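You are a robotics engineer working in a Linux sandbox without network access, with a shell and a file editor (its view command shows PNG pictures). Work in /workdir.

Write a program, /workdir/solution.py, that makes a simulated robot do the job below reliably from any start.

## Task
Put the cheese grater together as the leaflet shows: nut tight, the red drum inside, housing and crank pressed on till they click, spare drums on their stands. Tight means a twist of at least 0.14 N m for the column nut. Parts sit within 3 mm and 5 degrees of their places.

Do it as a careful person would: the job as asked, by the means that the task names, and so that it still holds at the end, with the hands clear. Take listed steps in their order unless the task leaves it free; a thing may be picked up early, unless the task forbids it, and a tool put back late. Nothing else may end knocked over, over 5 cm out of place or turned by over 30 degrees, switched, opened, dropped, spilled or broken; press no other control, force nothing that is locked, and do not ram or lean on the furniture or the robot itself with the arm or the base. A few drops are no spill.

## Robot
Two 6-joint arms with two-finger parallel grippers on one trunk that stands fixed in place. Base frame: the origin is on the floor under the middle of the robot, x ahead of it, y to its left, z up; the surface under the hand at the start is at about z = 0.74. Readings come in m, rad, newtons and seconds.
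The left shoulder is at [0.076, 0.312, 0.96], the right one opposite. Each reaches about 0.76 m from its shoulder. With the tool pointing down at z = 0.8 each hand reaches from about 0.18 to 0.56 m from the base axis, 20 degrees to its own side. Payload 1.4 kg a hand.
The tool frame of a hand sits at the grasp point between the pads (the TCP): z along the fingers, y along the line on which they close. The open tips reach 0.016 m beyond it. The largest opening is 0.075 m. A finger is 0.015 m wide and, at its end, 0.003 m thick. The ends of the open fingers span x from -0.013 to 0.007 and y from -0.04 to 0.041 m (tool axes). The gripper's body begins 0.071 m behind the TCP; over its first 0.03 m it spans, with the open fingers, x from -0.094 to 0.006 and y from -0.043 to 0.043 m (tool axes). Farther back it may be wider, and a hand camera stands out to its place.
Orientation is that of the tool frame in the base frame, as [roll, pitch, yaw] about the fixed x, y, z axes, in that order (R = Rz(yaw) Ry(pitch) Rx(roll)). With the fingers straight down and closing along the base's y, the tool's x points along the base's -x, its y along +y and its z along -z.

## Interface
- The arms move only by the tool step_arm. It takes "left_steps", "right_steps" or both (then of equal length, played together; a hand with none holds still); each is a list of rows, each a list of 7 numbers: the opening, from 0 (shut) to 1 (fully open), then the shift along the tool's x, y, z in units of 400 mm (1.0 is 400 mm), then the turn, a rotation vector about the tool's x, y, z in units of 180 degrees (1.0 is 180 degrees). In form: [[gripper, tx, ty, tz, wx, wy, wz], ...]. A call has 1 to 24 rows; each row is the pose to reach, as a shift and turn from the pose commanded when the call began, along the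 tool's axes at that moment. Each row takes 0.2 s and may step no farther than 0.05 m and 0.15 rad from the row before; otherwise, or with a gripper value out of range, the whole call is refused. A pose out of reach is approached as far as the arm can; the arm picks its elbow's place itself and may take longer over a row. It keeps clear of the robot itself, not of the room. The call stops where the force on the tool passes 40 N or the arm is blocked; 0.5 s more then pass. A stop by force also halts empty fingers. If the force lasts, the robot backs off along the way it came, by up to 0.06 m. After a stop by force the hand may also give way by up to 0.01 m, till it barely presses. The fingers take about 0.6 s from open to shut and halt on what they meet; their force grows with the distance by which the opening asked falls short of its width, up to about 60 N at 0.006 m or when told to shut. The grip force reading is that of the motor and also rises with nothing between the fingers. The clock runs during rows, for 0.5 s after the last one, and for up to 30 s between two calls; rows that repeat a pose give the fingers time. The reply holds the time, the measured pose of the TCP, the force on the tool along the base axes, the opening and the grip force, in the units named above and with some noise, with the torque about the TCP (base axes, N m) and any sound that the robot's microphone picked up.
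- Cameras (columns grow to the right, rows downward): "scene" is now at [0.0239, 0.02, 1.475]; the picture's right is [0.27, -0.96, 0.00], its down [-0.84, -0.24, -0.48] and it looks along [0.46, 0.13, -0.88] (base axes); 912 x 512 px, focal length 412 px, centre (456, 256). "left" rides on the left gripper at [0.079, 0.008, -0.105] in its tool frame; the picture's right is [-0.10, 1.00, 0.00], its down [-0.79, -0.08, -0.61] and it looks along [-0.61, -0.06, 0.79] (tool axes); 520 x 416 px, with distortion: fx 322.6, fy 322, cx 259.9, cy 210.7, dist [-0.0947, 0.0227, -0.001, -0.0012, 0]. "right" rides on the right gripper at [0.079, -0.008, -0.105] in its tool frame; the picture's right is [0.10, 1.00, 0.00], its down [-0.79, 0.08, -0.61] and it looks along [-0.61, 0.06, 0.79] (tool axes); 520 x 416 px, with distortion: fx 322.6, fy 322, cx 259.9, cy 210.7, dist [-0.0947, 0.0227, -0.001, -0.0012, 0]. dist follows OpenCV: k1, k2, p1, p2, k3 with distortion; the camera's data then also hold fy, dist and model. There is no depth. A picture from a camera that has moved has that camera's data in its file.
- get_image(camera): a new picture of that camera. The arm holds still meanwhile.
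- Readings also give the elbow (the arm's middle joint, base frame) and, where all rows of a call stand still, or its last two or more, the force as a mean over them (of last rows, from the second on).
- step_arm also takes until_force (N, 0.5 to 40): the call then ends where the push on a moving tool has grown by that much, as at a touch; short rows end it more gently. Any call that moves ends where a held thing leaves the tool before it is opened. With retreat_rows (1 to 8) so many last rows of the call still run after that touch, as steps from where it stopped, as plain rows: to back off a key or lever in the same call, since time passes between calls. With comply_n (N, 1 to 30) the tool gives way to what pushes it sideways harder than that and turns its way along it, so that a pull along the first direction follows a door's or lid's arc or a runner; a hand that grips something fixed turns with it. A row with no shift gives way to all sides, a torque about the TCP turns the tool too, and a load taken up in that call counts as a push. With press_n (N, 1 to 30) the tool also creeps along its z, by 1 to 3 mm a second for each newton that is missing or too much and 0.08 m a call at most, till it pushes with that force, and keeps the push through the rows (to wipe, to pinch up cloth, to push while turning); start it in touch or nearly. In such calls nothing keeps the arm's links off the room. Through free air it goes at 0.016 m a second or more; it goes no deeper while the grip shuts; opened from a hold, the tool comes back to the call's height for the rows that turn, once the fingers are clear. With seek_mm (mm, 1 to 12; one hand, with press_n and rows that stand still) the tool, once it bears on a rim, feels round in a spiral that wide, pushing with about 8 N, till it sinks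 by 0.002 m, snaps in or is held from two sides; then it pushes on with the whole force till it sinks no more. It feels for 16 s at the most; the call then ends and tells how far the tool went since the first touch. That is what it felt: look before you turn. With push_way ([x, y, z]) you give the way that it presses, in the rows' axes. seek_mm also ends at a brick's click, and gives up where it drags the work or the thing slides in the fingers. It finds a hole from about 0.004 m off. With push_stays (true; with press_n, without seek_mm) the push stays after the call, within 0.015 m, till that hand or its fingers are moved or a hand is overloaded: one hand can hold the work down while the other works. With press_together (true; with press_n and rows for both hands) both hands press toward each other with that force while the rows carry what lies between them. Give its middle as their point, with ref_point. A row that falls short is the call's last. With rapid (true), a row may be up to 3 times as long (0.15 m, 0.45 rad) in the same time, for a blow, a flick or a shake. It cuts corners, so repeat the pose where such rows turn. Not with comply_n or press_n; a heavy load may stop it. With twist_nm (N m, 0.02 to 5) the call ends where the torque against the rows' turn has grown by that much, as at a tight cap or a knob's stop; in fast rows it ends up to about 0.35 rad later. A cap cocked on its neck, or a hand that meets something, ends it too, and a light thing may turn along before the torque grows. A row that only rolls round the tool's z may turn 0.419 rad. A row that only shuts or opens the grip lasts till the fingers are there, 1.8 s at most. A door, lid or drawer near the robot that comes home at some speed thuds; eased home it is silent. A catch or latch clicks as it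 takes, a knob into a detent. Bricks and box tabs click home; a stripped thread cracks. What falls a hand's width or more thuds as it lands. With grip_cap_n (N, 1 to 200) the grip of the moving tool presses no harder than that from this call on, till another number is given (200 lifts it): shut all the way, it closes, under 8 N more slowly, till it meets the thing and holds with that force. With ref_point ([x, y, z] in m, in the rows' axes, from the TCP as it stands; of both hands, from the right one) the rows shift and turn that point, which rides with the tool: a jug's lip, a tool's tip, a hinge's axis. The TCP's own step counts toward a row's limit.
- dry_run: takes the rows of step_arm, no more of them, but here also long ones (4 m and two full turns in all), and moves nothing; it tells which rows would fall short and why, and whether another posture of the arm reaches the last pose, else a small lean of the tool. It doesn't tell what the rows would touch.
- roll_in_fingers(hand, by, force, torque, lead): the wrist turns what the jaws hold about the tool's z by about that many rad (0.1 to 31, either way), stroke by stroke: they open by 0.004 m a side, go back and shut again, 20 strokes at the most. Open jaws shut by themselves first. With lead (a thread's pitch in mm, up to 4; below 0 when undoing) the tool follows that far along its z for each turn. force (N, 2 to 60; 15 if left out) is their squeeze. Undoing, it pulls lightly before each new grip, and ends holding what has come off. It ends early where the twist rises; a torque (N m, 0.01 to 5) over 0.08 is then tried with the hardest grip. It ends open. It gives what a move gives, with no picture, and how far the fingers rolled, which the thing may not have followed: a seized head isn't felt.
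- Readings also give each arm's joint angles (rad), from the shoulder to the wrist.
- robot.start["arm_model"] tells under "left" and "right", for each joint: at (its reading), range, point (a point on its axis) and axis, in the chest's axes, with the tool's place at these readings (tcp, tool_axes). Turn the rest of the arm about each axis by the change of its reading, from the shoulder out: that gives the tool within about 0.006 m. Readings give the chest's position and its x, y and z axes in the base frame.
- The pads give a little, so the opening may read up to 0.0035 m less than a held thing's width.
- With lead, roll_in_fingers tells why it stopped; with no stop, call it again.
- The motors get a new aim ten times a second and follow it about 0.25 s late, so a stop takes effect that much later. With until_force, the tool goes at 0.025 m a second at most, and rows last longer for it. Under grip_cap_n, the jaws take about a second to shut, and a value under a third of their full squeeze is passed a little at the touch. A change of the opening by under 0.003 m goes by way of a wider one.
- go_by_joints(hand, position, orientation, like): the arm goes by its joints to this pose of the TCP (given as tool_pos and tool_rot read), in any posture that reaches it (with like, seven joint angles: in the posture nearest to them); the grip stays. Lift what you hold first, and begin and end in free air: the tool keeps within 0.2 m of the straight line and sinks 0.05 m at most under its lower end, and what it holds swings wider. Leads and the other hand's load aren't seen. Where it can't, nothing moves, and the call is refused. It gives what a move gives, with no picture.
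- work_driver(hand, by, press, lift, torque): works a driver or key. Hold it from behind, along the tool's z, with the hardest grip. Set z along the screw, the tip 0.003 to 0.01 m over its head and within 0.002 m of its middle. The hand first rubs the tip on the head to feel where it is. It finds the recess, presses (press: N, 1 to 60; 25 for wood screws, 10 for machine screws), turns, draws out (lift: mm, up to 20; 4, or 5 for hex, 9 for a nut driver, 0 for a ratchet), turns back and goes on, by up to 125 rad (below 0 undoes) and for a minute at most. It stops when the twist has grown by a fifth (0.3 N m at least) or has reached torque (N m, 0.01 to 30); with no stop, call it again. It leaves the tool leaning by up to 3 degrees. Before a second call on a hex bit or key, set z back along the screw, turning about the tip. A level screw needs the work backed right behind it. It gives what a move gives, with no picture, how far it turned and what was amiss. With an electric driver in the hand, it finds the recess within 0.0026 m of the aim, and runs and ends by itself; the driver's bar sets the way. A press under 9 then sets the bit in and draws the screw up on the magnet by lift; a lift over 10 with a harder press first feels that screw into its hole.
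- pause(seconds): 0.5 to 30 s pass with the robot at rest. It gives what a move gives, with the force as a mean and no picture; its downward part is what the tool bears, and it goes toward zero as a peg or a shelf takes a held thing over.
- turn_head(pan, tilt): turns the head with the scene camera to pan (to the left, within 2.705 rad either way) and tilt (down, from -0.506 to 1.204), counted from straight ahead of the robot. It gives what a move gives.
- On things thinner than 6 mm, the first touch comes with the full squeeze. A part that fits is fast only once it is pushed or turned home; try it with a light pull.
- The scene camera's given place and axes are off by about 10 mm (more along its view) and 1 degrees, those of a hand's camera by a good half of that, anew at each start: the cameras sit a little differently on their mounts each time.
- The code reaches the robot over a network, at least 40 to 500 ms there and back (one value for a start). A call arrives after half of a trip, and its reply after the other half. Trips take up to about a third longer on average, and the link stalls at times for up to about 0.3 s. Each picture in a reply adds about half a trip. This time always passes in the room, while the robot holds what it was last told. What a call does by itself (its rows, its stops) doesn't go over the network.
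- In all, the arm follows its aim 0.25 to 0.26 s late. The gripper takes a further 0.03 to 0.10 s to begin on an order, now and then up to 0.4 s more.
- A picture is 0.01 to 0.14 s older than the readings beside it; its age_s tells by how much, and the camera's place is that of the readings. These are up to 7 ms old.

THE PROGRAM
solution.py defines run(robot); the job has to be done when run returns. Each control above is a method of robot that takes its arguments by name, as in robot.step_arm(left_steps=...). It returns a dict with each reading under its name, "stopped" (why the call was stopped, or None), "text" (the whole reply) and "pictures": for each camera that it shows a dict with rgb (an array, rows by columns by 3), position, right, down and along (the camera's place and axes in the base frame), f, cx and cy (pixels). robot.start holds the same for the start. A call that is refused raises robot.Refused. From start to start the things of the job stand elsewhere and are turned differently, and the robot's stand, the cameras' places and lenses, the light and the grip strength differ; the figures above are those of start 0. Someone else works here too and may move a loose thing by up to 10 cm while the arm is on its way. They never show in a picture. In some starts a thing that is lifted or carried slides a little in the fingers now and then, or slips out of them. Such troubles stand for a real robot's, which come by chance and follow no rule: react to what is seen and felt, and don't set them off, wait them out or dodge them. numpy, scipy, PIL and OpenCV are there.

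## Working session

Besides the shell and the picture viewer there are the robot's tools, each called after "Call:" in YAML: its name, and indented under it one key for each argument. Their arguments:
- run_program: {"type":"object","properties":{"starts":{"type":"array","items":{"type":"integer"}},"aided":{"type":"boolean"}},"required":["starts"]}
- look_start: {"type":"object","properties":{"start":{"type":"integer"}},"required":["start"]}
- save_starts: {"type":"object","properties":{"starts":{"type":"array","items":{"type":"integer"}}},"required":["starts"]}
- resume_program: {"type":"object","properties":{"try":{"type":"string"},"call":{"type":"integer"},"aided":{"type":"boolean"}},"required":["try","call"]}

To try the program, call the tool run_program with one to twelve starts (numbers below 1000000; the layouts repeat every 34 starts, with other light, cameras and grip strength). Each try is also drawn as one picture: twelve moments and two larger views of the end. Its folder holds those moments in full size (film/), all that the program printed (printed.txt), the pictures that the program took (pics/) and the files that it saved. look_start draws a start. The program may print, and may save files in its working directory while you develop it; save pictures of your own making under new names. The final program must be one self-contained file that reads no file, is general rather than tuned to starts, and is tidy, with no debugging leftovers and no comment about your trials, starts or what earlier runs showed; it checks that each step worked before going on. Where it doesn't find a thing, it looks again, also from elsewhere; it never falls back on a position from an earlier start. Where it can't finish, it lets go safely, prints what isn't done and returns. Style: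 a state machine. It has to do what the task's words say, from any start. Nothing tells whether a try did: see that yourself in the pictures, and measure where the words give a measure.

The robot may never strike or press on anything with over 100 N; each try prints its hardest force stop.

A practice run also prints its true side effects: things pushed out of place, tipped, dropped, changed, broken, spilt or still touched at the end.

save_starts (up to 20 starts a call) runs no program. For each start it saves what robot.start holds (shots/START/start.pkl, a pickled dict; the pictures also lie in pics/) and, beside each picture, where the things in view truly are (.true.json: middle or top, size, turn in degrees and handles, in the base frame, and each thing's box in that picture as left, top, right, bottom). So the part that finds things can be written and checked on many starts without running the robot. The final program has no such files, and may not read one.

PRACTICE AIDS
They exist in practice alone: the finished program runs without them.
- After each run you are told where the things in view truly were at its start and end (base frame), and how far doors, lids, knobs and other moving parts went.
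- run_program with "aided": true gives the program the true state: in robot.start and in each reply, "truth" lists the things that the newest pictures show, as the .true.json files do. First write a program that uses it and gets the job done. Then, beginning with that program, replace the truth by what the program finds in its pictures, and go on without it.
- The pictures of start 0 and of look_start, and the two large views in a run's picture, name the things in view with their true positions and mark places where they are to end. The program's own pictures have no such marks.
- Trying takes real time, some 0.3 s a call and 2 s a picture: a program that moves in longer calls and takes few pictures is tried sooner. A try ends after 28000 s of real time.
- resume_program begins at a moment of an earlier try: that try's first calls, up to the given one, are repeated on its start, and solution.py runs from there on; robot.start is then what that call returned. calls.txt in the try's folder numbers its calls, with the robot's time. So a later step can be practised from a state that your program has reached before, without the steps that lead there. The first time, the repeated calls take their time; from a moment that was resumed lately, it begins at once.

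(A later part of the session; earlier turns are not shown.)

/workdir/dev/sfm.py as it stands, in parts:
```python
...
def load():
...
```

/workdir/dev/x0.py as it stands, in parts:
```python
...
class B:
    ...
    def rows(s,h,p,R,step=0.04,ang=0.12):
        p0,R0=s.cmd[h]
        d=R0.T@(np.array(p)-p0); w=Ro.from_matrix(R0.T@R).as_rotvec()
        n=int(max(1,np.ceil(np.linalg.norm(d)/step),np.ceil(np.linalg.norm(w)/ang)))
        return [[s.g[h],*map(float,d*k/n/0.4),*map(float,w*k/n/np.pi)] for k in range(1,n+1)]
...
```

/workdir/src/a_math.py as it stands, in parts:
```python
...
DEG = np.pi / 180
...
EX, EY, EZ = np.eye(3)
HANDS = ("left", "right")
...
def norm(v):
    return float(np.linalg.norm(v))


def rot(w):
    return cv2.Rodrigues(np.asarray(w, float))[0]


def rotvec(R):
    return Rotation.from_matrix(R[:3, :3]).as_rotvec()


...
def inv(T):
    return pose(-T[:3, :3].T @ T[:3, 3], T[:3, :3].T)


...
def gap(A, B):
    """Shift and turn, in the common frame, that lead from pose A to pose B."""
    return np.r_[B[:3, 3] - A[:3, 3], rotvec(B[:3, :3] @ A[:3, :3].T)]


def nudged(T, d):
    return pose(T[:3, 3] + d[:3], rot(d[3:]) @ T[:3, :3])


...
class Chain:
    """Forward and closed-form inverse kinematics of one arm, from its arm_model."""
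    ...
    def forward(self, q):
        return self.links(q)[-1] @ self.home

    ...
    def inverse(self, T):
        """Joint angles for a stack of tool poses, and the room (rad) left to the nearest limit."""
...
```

```bash
cd /workdir; cat dev/sfm.py; cat dev/t5.py; cat dev/mont.py; ls v runs/007_start4 | head -120
```

```text
for f in ['src/a_math.py','src/b_shape.py','src/c_view.py','dev/geo.py']: exec(open(f).read())
import pickle,sys,os,time
np.set_printoptions(precision=2,suppress=True,linewidth=200)
MOUNT={'left':pose([0.079,0.0078,-0.104],rot([-0.497,-0.5477,1.6017])),'right':pose([0.079,-0.0078,-0.1045],rot([-0.5335,-0.4845,1.415]))}
def load():
    V=[]
    for run in ['005','006']:
        for e in pickle.load(open(f'runs/{run}_start4/log.pkl','rb')):
            if e[0]=='pic' and e[1]!='scene':
                v=View(e[3]); v.cam=e[1]; v.tag=e[2]; v.read=e[5]; v.cmd=e[6][e[1]]; v.run=run; V.append(v)
    for h in HANDS:
        m=np.percentile([v.rgb[...,0].astype(np.int16)-v.rgb[...,2] for v in V if v.cam==h],85,axis=0)<32
        m=cv2.dilate(cv2.morphologyEx(m.astype(np.uint8),cv2.MORPH_OPEN,np.ones((3,3))),np.ones((9,9))); m[:150]=0
        for v in V:
            if v.cam==h: v.mask=m
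    return V
def Z(x,y,z,a): return pose([x,y,z],rot(EZ*a*DEG))
OBJ={'base':('base',Z(.402,.112,.752,-90)),'board':('board',Z(.347,.112,.752,-90)),'column':('column',Z(.381,-.299,.752,125)),'housing':('housing',Z(.483,-.091,.752,88)),
 'green':('drum',Z(.46,.311,.752,0)),'blue':('drum',Z(.47,.49,.752,0)),'red':('drum',pose([.257,.332+.0495,.784],rot(EX*np.pi/2))),'chute':('chute',Z(.333,-.196,.752,164)),
 'pusher':('pusher',Z(.286,.485,.752,-80)),'cup':('cup',Z(.37,.398,.752,0)),'nut':('nut',Z(.278,.103,.752,0)),'crank':('crank',pose([.249-.0275,-.116+.028,.763],rot(EX*np.pi/2)))}
def build(P): return {n:Mesh(surf(n,p),spacing=(6 if n=='board' else 1.5)*MM,clear=n=='chute') for n,p in P.items()}
PLAT=Mesh([block(200,480,1,-30,0)],spacing=0.05); TPLAT=pose([0.01,0,0.88])
def contour(v,name,M,T,px=4):
    kind=OBJ[name][0]; m=M[kind]; C=inv(v.T); A=C@T[name]
    d=max(norm(apply(A,m.middle)),0.1)
    i,rim=m.outline(inv(A)[:3,3],px*d/v.focal[0]*(3 if name=='board' else 1))
    p=apply(A,m.points[i]); uv=v.project(p); k=v.shows(uv)&(p[:,2]>0.02)
    i,p,uv,rim=i[k],p[k],uv[k],rim[k]
    k=v.mask[uv[:,1].astype(int),uv[:,0].astype(int)]==0
    i,p,uv,rim=i[k],p[k],uv[k],rim[k]
    if len(i)==0: return None
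    hid=PLAT.hides(C@TPLAT,p)
    for o in T:
        if o=='board' and name!='board': continue
        hid|=M[OBJ[o][0]].hides(C@T[o],p)
    k=~hid; i,p,uv,rim=i[k],p[k],uv[k],rim[k]
    if len(i)<5: return None
    t=unit(v.project(p+1e-4*m.tangents[i]@A[:3,:3].T)-uv)
    return i,p,uv,t[:,::-1]*[1,-1],rim
def draw(v,M,T,sc=2,names=None):
    im=cv2.resize(v.rgb[...,::-1],None,fx=sc,fy=sc,interpolation=cv2.INTER_CUBIC)
    im=(255*(im/255.)**0.7).astype(np.uint8)
    for n in names or T:
        c=contour(v,n,M,T,2)
        if c is None: continue
        for u in c[2]: cv2.circle(im,tuple(np.round(((u+.5)*sc-.5)*16).astype(int)),12,(255,255,0),-1,cv2.LINE_AA,4)
    return im
def grid(ims,cols,out):
    ims=list(ims)
    while len(ims)%cols: ims.append(ims[0]*0)
    cv2.imwrite(out,np.vstack([np.hstack(ims[i:i+cols]) for i in range(0,len(ims),cols)]))
def assign(v,uv,n,sig):
    off,st=v.edges_across(uv,n,int(np.ceil(2.5*sig)))
    return pull(off,st,rivals(uv,n,4),sig)
def pixgrad(v,p,n):
    g=np.stack([((v.project(p+1e-5*e)-v.project(p))*n).sum(1)/1e-5 for e in np.eye(3)],1)
    return g@v.T[:3,:3].T
def refine_cam(v,M,T,sigs,names=None):
    for sig in sigs:
        cs=[c for c in (contour(v,n,M,T) for n in names or T) if c]
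        if not cs: return 0
        p=np.vstack([c[1] for c in cs]);n=np.vstack([c[3] for c in cs]); W=apply(v.T,p)
        for it in range(3):
            p=apply(inv(v.T),W); r,w=assign(v,v.project(p),n,sig); g=pixgrad(v,p,n)
            J=np.hstack([-g,-np.cross(W-v.T[:3,3],g)]); ww=w/sig**2/4
            Pr=np.diag([1/.008**2]*3+[1/.05**2]*3)
            d=np.linalg.solve(J.T@(J*ww[:,None])+Pr,J.T@(ww*r)+Pr@gap(v.T,v.prior))
            v.T=nudged(v.T,1.3*d)
    return w.mean()
def align(v,M,T,reach=44):
    best=[]; T0=v.prior
    for roll in (-2,0,2):
        v.T=T0@pose(R=rot(EZ*roll*DEG))
        cs=[c for c in (contour(v,n,M,T) for n in T) if c]
        if not cs: return 0
        uv=np.vstack([c[2] for c in cs]);n=np.vstack([c[3] for c in cs]); sh=square(reach,2)
        s=v.match(uv,n,sh,3); d=sh[s.argmax()]
        best.append((s.max(),v.T@pose(R=rot([d[1]/380,-d[0]/380,0]))))
    v.T=max(best,key=lambda b:b[0])[1]
    return refine_cam(v,M,T,[6,4,3,2,1.5])
def verts(n,p): return np.vstack([r.reshape(-1,3) for r,_ in surf(n,p)])
FIX={'base':['h','th'],'board':['hx','hy','h']}
def ba(V,P,T,sig,camsig=(.008,.05),its=3,lens=False):
    M=build(P); gi={};N=0
    for n in P:
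        gi[n]=slice(N,N+len(P[n])); N+=len(P[n])
    oi={}
    for n in T: oi[n]=slice(N,N+6); N+=6
    ci=[slice(N+6*k,N+6*k+6) for k in range(len(V))]; N+=6*len(V)
    li={'left':slice(N,N+5),'right':slice(N+5,N+10)}; N+=10
    dV={n:np.stack([(verts(n,{**P[n],k:P[n][k]+.01})-M[n].vertices)/.01 for k in P[n]],-1) for n in P}
    obs=[]
    for k,v in enumerate(V):
        for n in T:
            c=contour(v,n,M,T)
            if c:
                kd=OBJ[n][0]; m=M[kd]; i=c[0]; s=m.share[i][:,:,None]
                obs.append((k,n,m.points[i],dV[kd][m.ends[0][i]]*(1-s)+dV[kd][m.ends[1][i]]*s,c[3]))
    dP={n:np.zeros(len(P[n])) for n in P}
    for it in range(its):
        H=np.zeros((N,N)); b=np.zeros(N); tot=[]
        for k,n,X,dX,nr in obs:
            v=V[k];kd=OBJ[n][0]; W=apply(T[n],X+dX@dP[kd]); p=apply(inv(v.T),W)
            r,w=assign(v,v.project(p),nr,sig); g=pixgrad(v,p,nr); tot.append(np.c_[r,w])
            J=np.hstack([np.einsum('ni,nik->nk',g@T[n][:3,:3],dX),g,np.cross(W-T[n][:3,3],g),-g,-np.cross(W-v.T[:3,3],g)])
            xy=(v.project(p)-v.centre)/v.focal; J=np.hstack([J,xy*nr,nr,((xy*nr).sum(1)*(xy**2).sum(1))[:,None]])
            ix=np.r_[gi[kd],oi[n],ci[k],li[v.cam]]; ww=w/sig**2/2
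            H[np.ix_(ix,ix)]+=J.T@(J*ww[:,None]); b[ix]+=J.T@(ww*r)
        def prior(s,sd,r):
            ix=np.r_[s]; H[ix,ix]+=1/np.array(sd)**2; b[ix]+=r/np.array(sd)**2
        for n in P: prior(gi[n],[0.003 if k in FIX.get(n,[]) else 0.5 for k in P[n]],np.array([P0[n][k]-P[n][k] for k in P[n]])-dP[n])
        for n in T: prior(oi[n],[1e-6]*6 if n in('base','board') else [.002,.002,.002,.01,.01,.02] if n in('red','crank') else [.00003,.00003,1e-6,1e-5,1e-5,.01],gap(T[n],OBJ[n][1]))
        for k,v in enumerate(V): prior(ci[k],[camsig[0]]*3+[camsig[1]]*3,gap(v.T,v.prior))
        for h in HANDS: prior(li[h],[5 if lens else 1e-4]*5,0)
        d=1.5*np.linalg.solve(H,b)
        for v in V: e=d[li[v.cam]]; v.focal=v.focal+e[:2]; v.centre=v.centre+e[2:4]; v.dist=v.dist+[e[4]/322,0,0,0,0]
        for n in P: dP[n]+=d[gi[n]]
        for n in T: T[n]=nudged(T[n],d[oi[n]])
        for k,v in enumerate(V): v.T=nudged(v.T,d[ci[k]]); v.H=H[ci[k],ci[k]].copy()
    for n in P:
        for k,x in zip(list(P[n]),dP[n]): P[n][k]+=x
    tot=np.vstack(tot); print('sig',sig,'w',tot[:,1].mean(),'rms',np.sqrt(np.average(tot[:,0]**2,weights=tot[:,1])),flush=True)
def show(P):
    for n in P: print(n,' '.join('%s=%.1f'%kv for kv in P[n].items()))
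def crop(v,X,size,out=480,M=None,T=None,names=None,gamma=0.7):
    p=apply(inv(v.T),X); c=v.project(p); s=out/(size/p[2]*v.focal[0])
    A=np.array([[s,0,out/2-s*c[0]],[0,s,out/2-s*c[1]]])
    im=cv2.warpAffine(v.rgb[...,::-1],A,(out,out),flags=cv2.INTER_CUBIC); im=(255*(im/255.)**gamma).astype(np.uint8)
    for n in names or []:
        k=contour(v,n,M,T,2)
        if k:
            for u in k[2]: cv2.circle(im,tuple(np.round((A@np.r_[u,1])*16).astype(int)),16,(255,0,0),-1,cv2.LINE_AA,4)
    return im
def nearest(V,X,n,sep=0.3):
    c=[]
    for v in V:
        p=apply(inv(v.T),X); u=v.project(p)
        if p[2]>0 and v.shows(u,30) and not v.mask[int(u[1]),int(u[0])]: c.append((p[2],v))
    out=[]
    for d,v in sorted(c,key=lambda a:a[0]):
        if all(norm(unit(v.T[:3,3]-X)-unit(o.T[:3,3]-X))>sep for o in out): out.append(v)
    return out[:n]
def loadba(f):
    V=load(); Ts,Hs,P,T=pickle.load(open(f,'rb'))
    for v,t in zip(V,Ts): v.T=t; v.prior=v.told
    return V,P,T
exec(open('dev/sfm.py').read())
np.set_printoptions(precision=2)
V=load(); Ts,Hs,P,T=pickle.load(open(sys.argv[1],'rb'))
d0=pickle.load(open(f'shots/4/start.pkl','rb'))
def twist(p,c): # 6x6 : world shift/turn about p -> shift/turn at c
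    A=np.eye(6); d=c-p; A[:3,3:]=np.cross(np.eye(3),d).T; return A
for h in HANDS:
    ch=Chain(d0['arm_model'][h],[0,0,0.96])
    D=[]
    for v,t,H in zip(V,Ts,Hs):
        if v.cam!=h: continue
        C=np.linalg.inv(H)
        if np.sqrt(np.trace(C[3:,3:]))>0.004: continue
        tool=v.told@inv(MOUNT[h]); q=ch.inverse(tool)[0][0]
        J=ch.jacobian(q); L=ch.links(q); c=t[:3,3]; Jc=twist(tool[:3,3],c)@J
        ax=J[3:].T; pts=np.array([apply(a,p) for a,p in zip(L,ch.points)])
        mom=lambda c,n: np.array([np.cross(ax[j],c-pts[j])@-EZ if j<n else 0 for j in range(6)])
        g=9.81*(1.2*mom(pts[2],2)+0.9*mom(pts[3],3)+0.5*mom(pts[4],4)+1.0*mom(apply(tool,[-.04,0,-.11]),6))
        RR=np.kron(np.eye(2),tool[:3,:3])
        B=dict(mount=twist(tool[:3,3],c)@RR,joint=Jc,sag=Jc*g,play=Jc*np.tanh(g/.05),dir=Jc*np.clip((ch.inverse(v.cmd)[0][0]-q)/.003,-1,1),
           scale=Jc*(q-[0,.3,1.6,1.1,1.57,0]),shift=np.eye(6)[:,:3],tilt=twist(ch.points[0],c)[:,3:5],
           links=np.vstack([np.hstack([l[:3,:3] for l in L[:5]]),np.zeros((3,15))])*0.1,ecc=np.hstack([Jc*np.sin(2*q),Jc*np.cos(2*q)])*.1,
           tw=np.hstack([twist(p,c)[:,3:]@l[:3,:3] for l,p in zip(L[:5],pts)])*.1)
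        D.append((B,gap(v.told,t),np.linalg.cholesky(np.linalg.inv(C+np.diag([.0005**2]*3+[.002**2]*3))).T))
    base=['mount','joint','shift']
    for use in [[],['sag'],['sag','tilt'],['sag','play'],['sag','dir'],['sag','scale'],['sag','links'],['sag','ecc'],['sag','tw'],['sag','dir','play'],['sag','dir','play','tilt'],['sag','dir','play','tilt','scale'],['sag','dir','play','tilt','links']]:
        A=np.array([np.hstack([B[k] for k in base+use]) for B,_,_ in D]); y=np.array([d[1] for d in D]); W=np.array([d[2] for d in D]); w=np.ones(len(D))
        for it in range(5):
            AW=(W@A*w[:,None,None]).reshape(-1,A.shape[2]); yW=(np.einsum('nij,nj->ni',W,y)*w[:,None]).ravel()
            x=np.linalg.solve(AW.T@AW+np.eye(A.shape[2])/.02**2,AW.T@yW); e=y-A@x; c2=(np.einsum('nij,nj->ni',W,e)**2).sum(1); w=1/np.sqrt(1+c2/30)
        print(h,len(D),use,'%.1f'%np.median(c2),np.median(abs(e),0)*1.48*([1e3]*3+[1/DEG]*3))
        if use==['sag','dir','play','tilt']:
            i=0
            for k in base+use: n=D[0][0][k].shape[1]; print('   ',k,x[i:i+n]*1e3); i+=n
import sys,cv2,numpy as np,os
# usage: mont.py out cols scale files...
out,cols,sc=sys.argv[1],int(sys.argv[2]),float(sys.argv[3])
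ims=[]
for f in sys.argv[4:]:
    im=cv2.imread(f)
    if 'scene' not in f and 'film' not in f and not os.environ.get('NOROT'): im=im[::-1,::-1].copy()
    im=cv2.resize(im,None,fx=sc,fy=sc,interpolation=cv2.INTER_CUBIC if sc>1 else cv2.INTER_AREA)
    cv2.putText(im,os.path.basename(f)[:-4],(3,14),0,0.5,(0,255,255),1); ims.append(im)
h=max(i.shape[0] for i in ims);w=max(i.shape[1] for i in ims)
ims=[np.pad(i,((0,h-i.shape[0]),(0,w-i.shape[1]),(0,0))) for i in ims]
while len(ims)%cols: ims.append(ims[0]*0)
cv2.imwrite(out,np.vstack([np.hstack(ims[i:i+cols]) for i in range(0,len(ims),cols)]))
runs/007_start4:
calls.txt
film
film.png
log.pkl
o.txt
pics
printed.txt
solution.py

v:
a.png
b.png
ba0.pkl
ba1.pkl
ba2.pkl
ba3.pkl
ba4.pkl
tab.txt
```

```bash
cd /workdir; ls runs/007_start4/pics | head -80 | tr '\n' ' '; cat runs/007_start4/calls.txt | head -70; sed -n '/def run/,$p' runs/007_start4/solution.py
```

```text
000_left.json 000_left.png 000_right.json 000_right.png 000_scene.json 000_scene.png 003_right.json 003_right.png 005_right.json 005_right.png 008_right.json 008_right.png 011_left.json 011_left.png 015_left.json 015_left.png 019_left.json 019_left.png 022_left.json 022_left.png 071_right.json 071_right.png 073_right.json 073_right.png 076_right.json 076_right.png 078_right.json 078_right.png 080_right.json 080_right.png 082_right.json 082_right.png 084_right.json 084_right.png 087_right.json 087_right.png 089_right.json 089_right.png 091_right.json 091_right.png 1 2.0 s step_arm
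2 3.1 s step_arm
3 3.2 s get_image
4 4.4 s step_arm
5 4.7 s get_image
6 6.0 s step_arm
7 6.2 s get_image
8 7.3 s step_arm
9 10.8 s step_arm
10 10.9 s get_image
11 13.9 s step_arm
12 15.0 s step_arm
13 15.1 s get_image
14 19.7 s step_arm
15 20.8 s step_arm
16 20.9 s get_image
17 23.0 s step_arm
18 24.1 s step_arm
19 24.2 s get_image
20 27.8 s step_arm
21 31.4 s step_arm
22 32.7 s step_arm
23 34.4 s pause
24 35.2 s step_arm
25 36.0 s step_arm
26 36.9 s step_arm
27 37.8 s step_arm
28 38.6 s step_arm
29 39.5 s step_arm
30 40.4 s step_arm
31 41.2 s step_arm
32 42.2 s step_arm
33 43.1 s step_arm
34 43.9 s step_arm
35 44.8 s step_arm
36 45.6 s step_arm
37 46.5 s step_arm
38 47.3 s step_arm
39 48.2 s step_arm
40 49.0 s step_arm
41 49.9 s step_arm
42 50.7 s step_arm
43 51.6 s step_arm
44 52.5 s step_arm
45 53.3 s step_arm
46 54.2 s step_arm
47 55.0 s step_arm
48 55.9 s step_arm
49 56.7 s step_arm
50 57.5 s step_arm
51 58.4 s step_arm
52 60.6 s step_arm
53 61.9 s step_arm
54 63.0 s step_arm
55 63.8 s step_arm
56 67.5 s step_arm
57 68.7 s step_arm
58 69.8 s step_arm
59 70.6 s step_arm
60 70.7 s get_image
61 71.7 s step_arm
62 71.8 s get_image
63 72.8 s step_arm
64 72.9 s get_image
65 73.8 s step_arm
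66 74.0 s get_image
67 74.9 s step_arm
68 75.1 s get_image
69 76.0 s step_arm
70 76.2 s get_image
def run(robot):
    b=B(robot); rng=np.random.default_rng(0); t=time.time()
    out=open('o.txt','w')
    def rep(tag,h='right'):
        T=b.pose(h); c=b.ch[h]
        print(tag,np.round(T[:3,3]*1e3,1),'err',np.round(gap(b.cmd[h],T)[:3]*1e3,1),np.round((c.inverse(T)[0]-c.inverse(b.cmd[h])[0])[0]*1e3),b.last[h+'_ft_force'],b.last['clock'],b.last['stopped'],[l for l in b.last['text'].split('\n') if not l.startswith(('left_','right_','chest','head','clock','right joints'))],file=out,flush=True)
    h='right'
    b.move(h,pose([0.36,0.0,0.87],rot(EZ*0.7)@DOWN))
    for g in (0.5,0.,1.):
        b.g[h]=g; b.play(h,[b.cmd[h]]); b.pic(h,'grip'); rep('grip')
    for yaw,g in ((0.7,1),(-0.6,1),(1.9,0),(2.6,1)):
        b.g[h]=g; b.move(h,pose([0.36,-0.03,0.87],rot(EZ*yaw)@DOWN))
        b.move('left',pose([0.34,0.15,0.9],rot(-EZ*1.45)@rot(-EY*0.85)@DOWN)); b.pic('left','other')
    b.move('left',pose([0.3,0.4,0.97],DOWN))
    b.g[h]=0.
    b.move(h,pose([0.34,-0.03,0.87],rot(EZ*0.7)@DOWN))
    b.line(h,pose([0.34,-0.03,0.79],rot(EZ*0.7)@DOWN)); rep('start')
    b.last=robot.pause(seconds=1); rep('pause')
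    for ax in (2,0):
        for s in [-1]*2+[1]*8+[-1]*4:
            b.line(h,shifted(b.cmd[h],np.eye(3)[ax]*s*0.002)); rep('step%d %d'%(ax,s))
    T0=b.cmd[h]
    b.line(h,shifted(T0,[0,0,-0.05]),step=0.005,until_force=5); rep('until5')
    b.play(h,[b.cmd[h]]*3); rep('still')
    b.cmd[h]=b.pose(h); b.line(h,shifted(b.cmd[h],[0,0,0.04])); rep('up'); b.line(h,shifted(b.cmd[h],[0,0,-0.025])); rep('down')
    b.play(h,[b.cmd[h]]*15,press_n=10); rep('press10')
    b.play(h,[b.cmd[h]]*3); rep('still')
    b.cmd[h]=b.pose(h); b.line(h,shifted(b.cmd[h],[0,0,0.04])); rep('up'); b.line(h,shifted(b.cmd[h],[0,0,-0.025])); rep('down')
    b.pic(h,'push')
    for k in range(9):
        b.line(h,shifted(b.cmd[h],[0,0,-0.006])); rep('push'); b.pic(h,'push')
    b.line(h,shifted(b.cmd[h],[0,0,0.15])); rep('up')
    b.move(h,pose([0.3,-0.3,0.97],DOWN))
    for yaw in (0,1.57,-1.57):
      for z in (0.77,0.83,0.9):
        for x in np.arange(0.32,0.1,-0.02):
            rows=[]
            for T in (pose([0.35,-0.2,z],rot(EZ*yaw)@DOWN),pose([x,-0.2,z],rot(EZ*yaw)@DOWN)):
                D=inv(b.cmd[h])@T; rows.append([1,*map(float,D[:3,3]/0.4),*map(float,rotvec(D)/np.pi)])
            r=robot.dry_run(right_steps=rows)
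            if 'short' in r['text']: break
        print(yaw,z,round(x,2),r['text'][:150],file=out,flush=True)
    b.save(); print(time.time()-t)
```

```bash
cd /workdir; ls runs/005_start4/pics/*.png | head -70 | xargs -n1 basename | tr '\n' ' '; ls runs/004_start4/pics/*.png | xargs -n1 basename | tr '\n' ' '; ls runs/002_start1/pics/*.png | xargs -n1 basename | tr '\n' ' '; python3 -c "
import pickle
d=pickle.load(open('shots/4/start.pkl','rb'))
print(d['arm_model']['left']); print([k for k in d])"
```

```text
000_left.png 000_right.png 000_scene.png 002_right.png 004_right.png 010_right.png 014_right.png 016_right.png 019_right.png 023_right.png 025_right.png 028_right.png 030_right.png 033_right.png 035_right.png 038_right.png 040_right.png 043_right.png 045_right.png 048_right.png 052_right.png 054_right.png 057_right.png 059_right.png 062_right.png 066_right.png 068_right.png 072_right.png 074_right.png 077_right.png 080_right.png 082_right.png 084_right.png 088_left.png 092_left.png 094_left.png 097_left.png 099_left.png 102_left.png 104_left.png 107_left.png 109_left.png 111_left.png 114_left.png 116_left.png 118_left.png 121_left.png 123_left.png 125_left.png 128_left.png 130_left.png 132_left.png 135_left.png 137_left.png 139_left.png 141_scene.png 000_left.png 000_right.png 000_scene.png 003_right.png 005_right.png 007_scene.png 000_left.png 000_right.png 000_scene.png {'at': [-0.67858, 0.09023, 0.0, 1.7736, 1.27409, 1.58214, -0.67666], 'range': [[-2.58309, 3.01942], [-1.53589, 2.05949], [0.0, 0.0], [0.03491, 3.05433], [-1.53589, 1.53589], [0.03491, 3.10669], [-2.05949, 2.05949]], 'point': [[0.06, 0.3, -0.0409], [0.0756, 0.3125, 0.0], [0.0756, 0.3125, 0.0], [0.0941, 0.3275, 0.2629], [0.2902, 0.4856, 0.2496], [0.3211, 0.5105, 0.1757], [0.2902, 0.4861, 0.1403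]], 'axis': [[0.0, 0.0, -1.0], [-0.6276, 0.7785, 0.0], [0.0, 0.0, 0.0], [-0.6276, 0.7785, 0.0], [-0.6276, 0.7785, 0.0], [0.7785, 0.6276, 0.0037], [0.0042, -0.0111, 0.9999]], 'slides': [False, False, False, False, False, False, False], 'tcp': [0.2457, 0.4875, 0.0095], 'tool_axes': [[-1.0, -0.0019, 0.0042], [-0.0018, 0.9999, 0.0111], [-0.0042, 0.0111, -0.9999]]}
['stopped', 'text', 'clock', 'left_tool_pos', 'left_tool_rot', 'left_ft_force', 'left_wrist_torque', 'left_grip_width', 'left_gripper_force', 'left_joint angles', 'left_elbow', 'right_tool_pos', 'right_tool_rot', 'right_ft_force', 'right_wrist_torque', 'right_grip_width', 'right_gripper_force', 'right_joint angles', 'right_elbow', 'chest position', 'chest axes', 'head pan, tilt', 'pictures', 'arm_model']
```

```bash
cd /workdir; cat runs/007_start4/o.txt | cut -c1-220 | head -60; python3 dev/mont.py v/a.png 3 1 runs/005_start4/pics/{002,010,023,038,057}_right.png runs/007_start4/pics/015_left.png
```

```text
grip [359.6  -0.7 872.3] err [-0.4 -0.7  2.3] [-2. -5.  1.  5. -2.  6.] [-3.3, -2.6, -0.3] 3.1 None []
grip [360.2   0.1 872.1] err [0.2 0.1 2.1] [-1. -7.  2. -1. -1.  6.] [0.2, -0.6, 0.6] 4.4 None []
grip [360.    0.1 871.1] err [0.  0.1 1.1] [ 0. -9. 10. -8.  1.  2.] [0.9, 1.5, 0.7] 6.0 None []
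start [341.4 -26.6 794.6] err [1.4 3.4 4.6] [  5. -12.  -2.  -3.  -1. -11.] [0.3, 0.2, 1.1] 32.7 None []
pause [341.4 -26.7 794.5] err [1.4 3.3 4.5] [  5. -12.  -1.  -4.  -1. -11.] [0.6, -0.2, 0.7] 34.4 None []
step2 -1 [341.3 -26.7 793.3] err [1.3 3.3 5.3] [  5. -14.  -1.  -2.  -1. -11.] [0.2, 0.4, 1.4] 35.2 None []
step2 -1 [341.4 -26.5 791.5] err [1.4 3.5 5.5] [  5. -14.  -3.  -1.  -1. -11.] [-0.7, 1.1, 1.2] 36.0 None []
step2 1 [341.4 -26.6 791.7] err [1.4 3.4 3.7] [  5. -11.  -0.  -6.  -1. -11.] [-0.4, 0.3, 1.1] 36.9 None []
step2 1 [340.7 -27.1 791.8] err [0.7 2.9 1.8] [  5.  -7.   3. -10.  -1. -11.] [0.0, -0.8, -0.1] 37.8 None []
step2 1 [339.4 -28.3 792.2] err [-0.6  1.7  0.2] [  5.  -4.   5.  -8.  -1. -11.] [-0.2, -1.4, 0.8] 38.6 None []
step2 1 [339.  -29.2 792.7] err [-1.   0.8 -1.3] [  4.  -0.   6.  -8.  -1. -10.] [0.4, 2.0, -0.4] 39.5 None []
step2 1 [338.1 -30.2 792.7] err [-1.9 -0.2 -3.3] [  3.   2.  11. -11.  -2. -10.] [-0.5, 0.0, -0.2] 40.4 None []
step2 1 [336.7 -31.2 793.1] err [-3.3 -1.2 -4.9] [  3.   6.  13. -10.  -3. -10.] [-0.5, -0.8, -1.3] 41.2 None []
step2 1 [336.7 -31.1 794.3] err [-3.3 -1.1 -5.7] [ 5. 10.  9. -7. -0. -9.] [1.2, 1.6, -2.4] 42.2 None []
step2 1 [335.6 -31.4 794.5] err [-4.4 -1.4 -7.5] [ 6. 13. 12. -9. -0. -8.] [-1.8, -2.7, -0.5] 43.1 None []
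step2 -1 [336.3 -31.7 794.5] err [-3.7 -1.7 -5.5] [ 4.  9. 10. -6. -0. -9.] [0.5, -0.8, -1.0] 43.9 None []
step2 -1 [336.7 -31.5 794.3] err [-3.3 -1.5 -3.7] [ 4.  6.  8. -2. -0. -9.] [-0.8, 0.5, -0.9] 44.8 None []
step2 -1 [337.  -31.1 794.1] err [-3.  -1.1 -1.9] [ 3.  1.  8. -0. -2. -8.] [-1.1, -0.3, -0.7] 45.6 None []
step2 -1 [337.9 -29.6 793.9] err [-2.1  0.4 -0.1] [ 5. -1.  4.  1. -2. -9.] [-0.7, -1.1, 0.7] 46.5 None []
step0 -1 [338.  -28.9 793.5] err [ 0.   1.1 -0.5] [  3.   4.  -4.   1.  -2. -11.] [1.3, 1.2, 0.2] 47.3 None []
step0 -1 [335.8 -29.7 791.8] err [-0.2  0.3 -2.2] [ 1.  9. -5.  1. -2. -9.] [1.7, 1.9, 0.5] 48.2 None []
step0 1 [336.3 -30.4 791.9] err [-1.7 -0.4 -2.1] [ 2.  3.  5. -3. -2. -5.] [0.1, -0.6, -0.2] 49.0 None []
step0 1 [337.2 -30.7 792.3] err [-2.8 -0.7 -1.7] [ 3. -1. 11. -5. -2. -3.] [-1.9, -1.3, -0.2] 49.9 None []
step0 1 [339.6 -29.3 794.3] err [-2.4  0.7  0.3] [ 5. -7. 11. -6. -1. -1.] [-2.0, -1.5, -0.2] 50.7 None []
step0 1 [342.4 -29.  795.1] err [-1.6  1.   1.1] [ 4. -8. 10. -6. -1.  0.] [-2.8, -2.0, -0.3] 51.6 None []
step0 1 [344.  -28.4 796.4] err [-2.   1.6  2.4] [  6. -12.  10.  -5.  -1.   2.] [-1.7, -1.5, 0.5] 52.5 None []
step0 1 [346.  -28.6 796. ] err [-2.   1.4  2. ] [  5. -12.  12.  -7.  -1.   4.] [-2.5, -1.6, 0.7] 53.3 None []
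step0 1 [348.2 -28.4 796.4] err [-1.8  1.6  2.4] [  5. -14.  13.  -8.  -1.   2.] [-1.7, -1.4, 2.1] 54.2 None []
step0 1 [349.9 -28.4 797.1] err [-2.1  1.6  3.1] [  6. -14.  10.  -4.  -1.   2.] [0.1, -0.5, 0.7] 55.0 None []
step0 -1 [349.9 -28.4 797. ] err [-0.1  1.6  3. ] [ 3. -8.  1.  1. -1. -1.] [-1.0, 0.1, 0.6] 55.9 None []
step0 -1 [349.2 -28.3 796.2] err [1.2 1.7 2.2] [ 1. -3. -5.  1. -1. -3.] [1.2, 0.5, 0.3] 56.7 None []
step0 -1 [346.7 -29.3 794.8] err [0.7 0.7 0.8] [-0.  0. -4.  2. -1. -5.] [1.6, 2.5, 0.6] 57.5 None []
step0 -1 [344.7 -30.4 792.8] err [ 0.7 -0.4 -1.2] [-2.  6. -5.  2. -2. -8.] [1.6, 2.1, -0.3] 58.4 None []
until5 [346.  -29.4 776.3] err [ 2.   0.6 32.3] [ -2. -69. -19.  79.  -1.  -8.] [0.3, -0.4, 0.3] 60.6 stopped in row 8 (right hand): the force on the tool changed by as much as was asked; the commanded pose now lies on t
still [346.  -29.4 776.3] err [ 2.   0.6 32.3] [ -2. -69. -19.  79.  -1.  -8.] [-0.8, -1.2, 0.1] 61.9 None []
up [344.7 -32.  809. ] err [-1.3 -2.6 -7.3] [-2. 15.  7. -8.  1. -0.] [-3.0, -2.2, -0.1] 63.0 None []
down [350.6 -25.9 797.3] err [4.6 3.5 6. ] [ -2. -12.  -8.  -4.  -1.  -2.] [0.1, -0.1, 2.4] 63.8 None []
press10 [349.1 -26.3 781.3] err [  3.1   3.1 -10. ] [  1.  20.   5. -40.   1.   1.] [-1.1, -1.6, 10.3] 67.5 None []
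still [349.1 -26.3 781.3] err [  3.1   3.1 -10. ] [  1.  20.   5. -40.   1.   1.] [-0.7, -1.4, 10.3] 68.7 None []
up [341.1 -34.2 786.1] err [ -8.   -7.9 -35.2] [ -1.  62.  50. -65.  -1.  -0.] [-0.5, -0.6, -2.5] 69.8 None []
down [349.4 -26.4 781.5] err [  0.3  -0.1 -14.8] [ -1.  27.  16. -43.   0.   0.] [0.2, -0.4, 4.2] 70.6 None []
push [349.4 -26.5 781.2] err [ 0.3 -0.2 -9.1] [ -1.  17.   9. -26.   0.   0.] [-1.9, -1.2, 6.3] 71.7 None []
push [349.2 -26.2 781.1] err [ 0.1  0.1 -3.2] [-0.  6.  2. -9.  0.  1.] [-0.5, -2.0, 8.4] 72.8 None []
push [348.7 -26.3 780.8] err [-0.4  0.   2.5] [ 1. -6. -0.  6.  0.  2.] [-1.1, -1.0, 12.2] 73.8 None []
push [348.7 -26.2 780.6] err [-0.4  0.1  8.3] [  1. -17.  -6.  23.   0.   2.] [0.0, -1.8, 13.7] 74.9 None []
push [348.7 -26.1 780.4] err [-0.4  0.2 14.1] [  1. -28. -11.  39.   0.   2.] [-1.9, -2.3, 17.1] 76.0 None []
push [349.  -26.  780.1] err [-0.1  0.3 19.8] [  1. -39. -17.  56.   0.   2.] [-2.4, -2.8, 18.0] 77.1 None []
push [349.2 -26.2 779.8] err [ 0.1  0.1 25.5] [ -0. -51. -20.  71.   0.   1.] [-5.2, -4.2, 22.2] 78.2 None []
push [349.1 -25.9 779.6] err [ 0.   0.4 31.3] [  1. -63. -24.  87.   0.   2.] [-5.4, -4.8, 23.7] 79.2 None []
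push [349.2 -25.8 779.5] err [ 0.1  0.5 37.2] [  1. -72. -32. 107.  -0.   2.] [-5.7, -5.1, 28.0] 80.3 None []
up [345.8 -29.7 860.3] err [ -3.3  -3.4 -32. ] [ -1.  36.  74. -80.  -0.  -2.] [-0.6, -0.2, -1.5] 82.4 None []
0 0.77 0.24 right hand would fall short: row 2 (row 2: the arm would meet the robot's body; short by 0.019 m and 0.0 rad; no clear posture reaches the last pose f
0 0.83 0.16 right hand would fall short: row 2 (row 2: the arm would meet the robot's body; short by 0.014 m and 0.0 rad; no clear posture reaches the last pose f
0 0.9 0.12 every row is in reach
1.57 0.77 0.2 right hand would fall short: row 2 (row 2: the arm would meet the robot's body; short by 0.01 m and 0.0 rad; no clear posture reaches the last pose fr
1.57 0.83 0.18 right hand would fall short: row 2 (row 2: the arm would meet the robot's body; short by 0.009 m and 0.0 rad; no clear posture reaches the last pose f
1.57 0.9 0.12 every row is in reach
-1.57 0.77 0.2 right hand would fall short: row 2 (row 2: the arm would meet the robot's body; short by 0.01 m and 0.0 rad; no clear posture reaches the last pose fr
-1.57 0.83 0.18 right hand would fall short: row 2 (row 2: the arm would meet the robot's body; short by 0.009 m and 0.0 rad; no clear posture reaches the last pose f
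-1.57 0.9 0.16 right hand would fall short: row 2 (row 2: joint 6 at its end (1 is at the shoulder); short by 0.005 m and 0.0 rad; no clear posture reaches the last 
```

View /workdir/v/a.png

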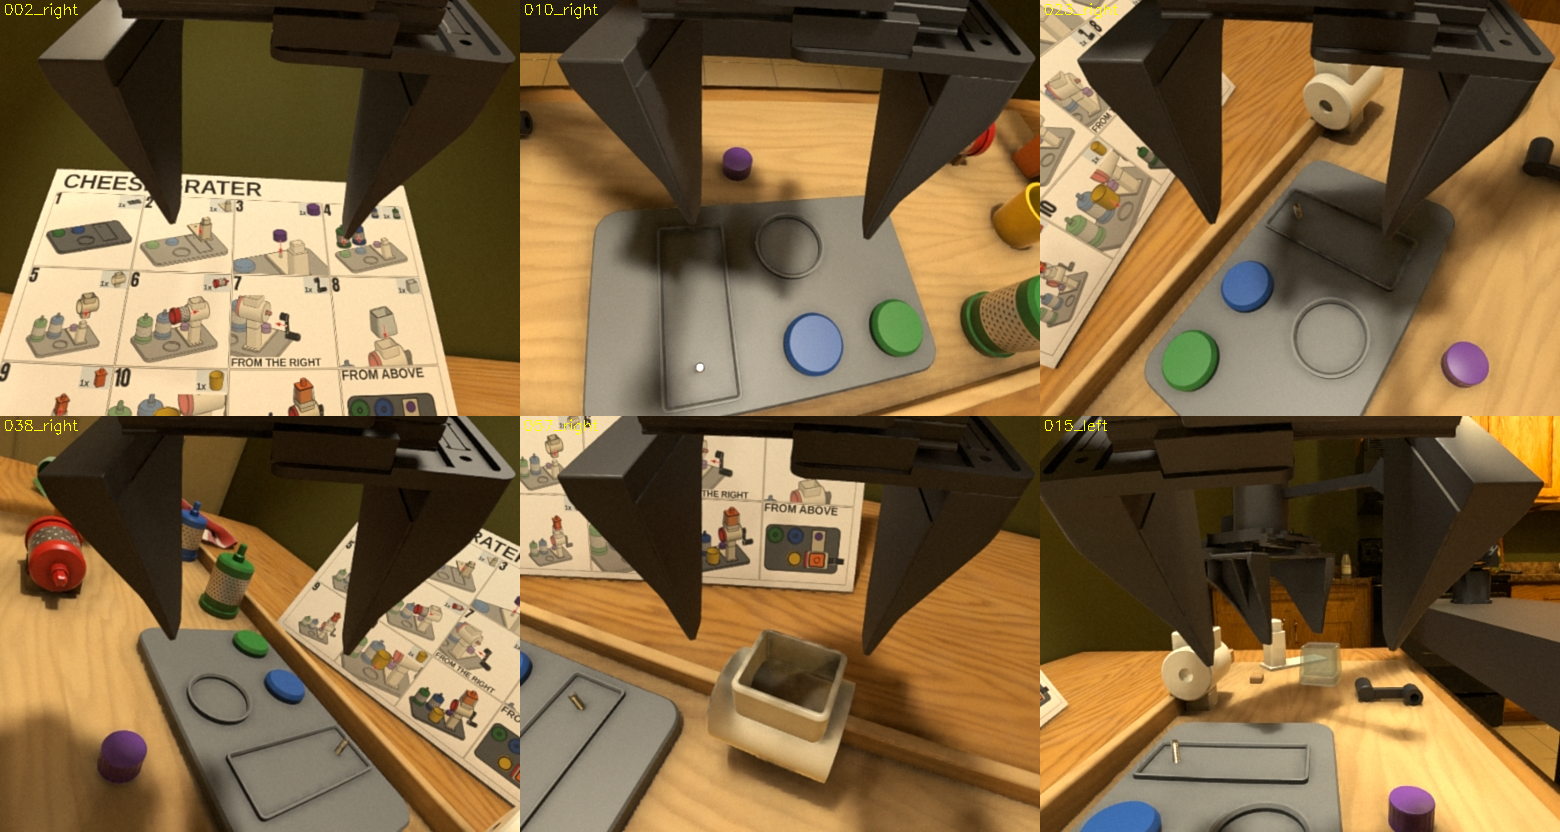

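```bash
cd /workdir; cat > dev/x2.py <<'EOF'
import pickle, time
np.set_printoptions(precision=4,suppress=True,linewidth=200)
DOWN=np.diag([-1.,1,-1])
MOUNT={'left':pose([0.079,0.0078,-0.104],rot([-0.497,-0.5477,1.6017])),'right':pose([0.079,-0.0078,-0.1045],rot([-0.5335,-0.4845,1.415]))}
class B:
    def __init__(s,robot):
        s.r=robot; s.last=robot.start; s.log=[]; s.out=open('o.txt','w')
        s.ch={h:Chain(robot.start['arm_model'][h],[0,0,0.96]) for h in HANDS}
        s.cmd={}; s.g={h:1. for h in HANDS}
    def say(s,*a): print(*a,file=s.out,flush=True)
    def sync(s,h,T=None):
        T=s.pose(h) if T is None else T
        s.last=s.r.go_by_joints(hand=h,position=list(map(float,T[:3,3])),orientation=list(map(float,Rotation.from_matrix(T[:3,:3]).as_euler('xyz'))))
        s.cmd[h]=T
    def pose(s,h): return pose(s.last[h+'_tool_pos'],Rotation.from_euler('xyz',s.last[h+'_tool_rot']).as_matrix())
    def ik(s,h,T): return s.ch[h].inverse(T)[0][0]
    def q(s,h): return s.ik(h,s.pose(h))
    def qc(s,h): return s.ik(h,s.cmd[h])
    def notes(s): return [l for l in s.last['text'].split('\n') if l and not l.startswith(('left_','right_','chest','head','clock','right joints','left joints'))]
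    def play(s,paths,**kw):
        n=max(map(len,paths.values()))
        for i in range(0,n,24):
            a={}
            for h,Ts in paths.items():
                Ts=(list(Ts)+[Ts[-1]]*n)[:n]; rows=[]
                for T in Ts[i:i+24]:
                    if isinstance(T,tuple): T,s.g[h]=T
                    if T.ndim==1: T=s.ch[h].forward(T)
                    D=inv(s.cmd[h])@T; rows.append([s.g[h],*map(float,D[:3,3]/0.4),*map(float,rotvec(D)/np.pi)])
                a[h+'_steps']=rows; s.cmd[h]=T
            s.last=s.r.step_arm(**a,**kw)
            if s.last['stopped'] or s.notes(): s.say('NOTE',s.last['stopped'],s.notes())
        s.log.append(('move',dict(s.cmd),{k:v for k,v in s.last.items() if k not in('truth',)}))
    def jpath(s,h,q1):
        c=s.ch[h]; q0=s.qc(h)
        if q1.ndim==2: q1=s.ik(h,q1)
        for n in range(1,80):
            Ts=[c.forward(q0+(q1-q0)*k/n) for k in range(n+1)]
            g=np.array([gap(a,b) for a,b in zip(Ts,Ts[1:])])
            if np.linalg.norm(g[:,:3],axis=1).max()<0.048 and np.linalg.norm(g[:,3:],axis=1).max()<0.145: return Ts[1:]
    def lpath(s,h,T,step=0.03):
        d=gap(s.cmd[h],T); n=int(max(1,np.ceil(norm(d[:3])/step),np.ceil(norm(d[3:])/0.12)))
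        return [nudged(s.cmd[h],d*k/n) for k in range(1,n+1)]
    def move(s,**tg): s.play({h:s.jpath(h,T) for h,T in tg.items()})
    def pic(s,c,tag=''):
        r=s.r.get_image(camera=c)
        s.log.append(('pic',c,tag,r['pictures'][c],r.get('truth'),{k:v for k,v in s.last.items() if k not in('truth','text','pictures')},dict(s.cmd)))
        return r
    def save(s): pickle.dump(s.log,open('log.pkl','wb'))
EOF
cat > dev/e1.py <<'EOF'
def run(robot):
    t=time.time(); b=B(robot); rng=np.random.default_rng(0)
    for h in HANDS: b.sync(h)
    b.move(left=np.array([-1.75,0.1,1.76,1.2,1.57,0]),right=np.array([1.75,0.1,1.76,1.2,1.57,0]))
    b.last=robot.turn_head(pan=0,tilt=1.1); b.pic('scene','park')
    S={'left':1,'right':-1}
    for x,y,z,tilt in((0.36,0.2,0.92,0),(0.56,0.15,0.95,50)):
        q={h:b.ik(h,pose([x,y*S[h],z],rot(-EY*tilt*DEG)@DOWN)) for h in HANDS}
        b.move(**q)
        e={}
        for s in (1,-1):
            b.play({h:[q[h]-s*0.03,q[h]-s*0.03,q[h]-s*0.015,q[h],q[h]+s*0.01,q[h]+s*0.02] for h in HANDS})
            for h in HANDS: e[h,s]=b.qc(h)-b.q(h)
        band={h:(e[h,1]-e[h,-1])/2 for h in HANDS}; bias={h:(e[h,1]+e[h,-1])/2 for h in HANDS}
        for h in HANDS: b.say(h,'band',np.round(band[h]*1e3),'bias',np.round(bias[h]*1e3),b.last[h+'_ft_force'],b.last[h+'_wrist_torque'])
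        for mode in ('comp','dither'):
          for k in range(4):
            tg={h:q[h]+rng.normal(0,0.006,6) for h in HANDS}
            if mode=='comp':
                b.play({h:[tg[h]+bias[h]+band[h]*np.clip((tg[h]-b.q(h))/0.001,-1,1)] for h in HANDS})
            else:
                b.play({h:[tg[h]+bias[h]+band[h]*a for a in(1.6,-1.5,1.4,-1.3,1.2,-1.1,1,-0.7,0)] for h in HANDS})
            for h in HANDS: b.say('  ',mode,h,np.round((b.q(h)-tg[h])*1e3),np.round(gap(b.ch[h].forward(tg[h]),b.pose(h))[:3]*1e3,1),b.last[h+'_ft_force'])
        for h in HANDS: b.pic(h)
    b.save(); import os; print(t%10000,time.time()%10000,b.last['clock'],os.cpu_count(),os.uname()[1])
    t=time.time(); a=np.random.rand(600,600).astype(np.float32)
    for i in range(200): cv2.GaussianBlur(a,(0,0),2); np.exp(a)
    print('bench',time.time()-t)
EOF
cat src/a_math.py dev/x2.py dev/e1.py > solution.py; hostname
```

```text
bash: hostname: command not found
```

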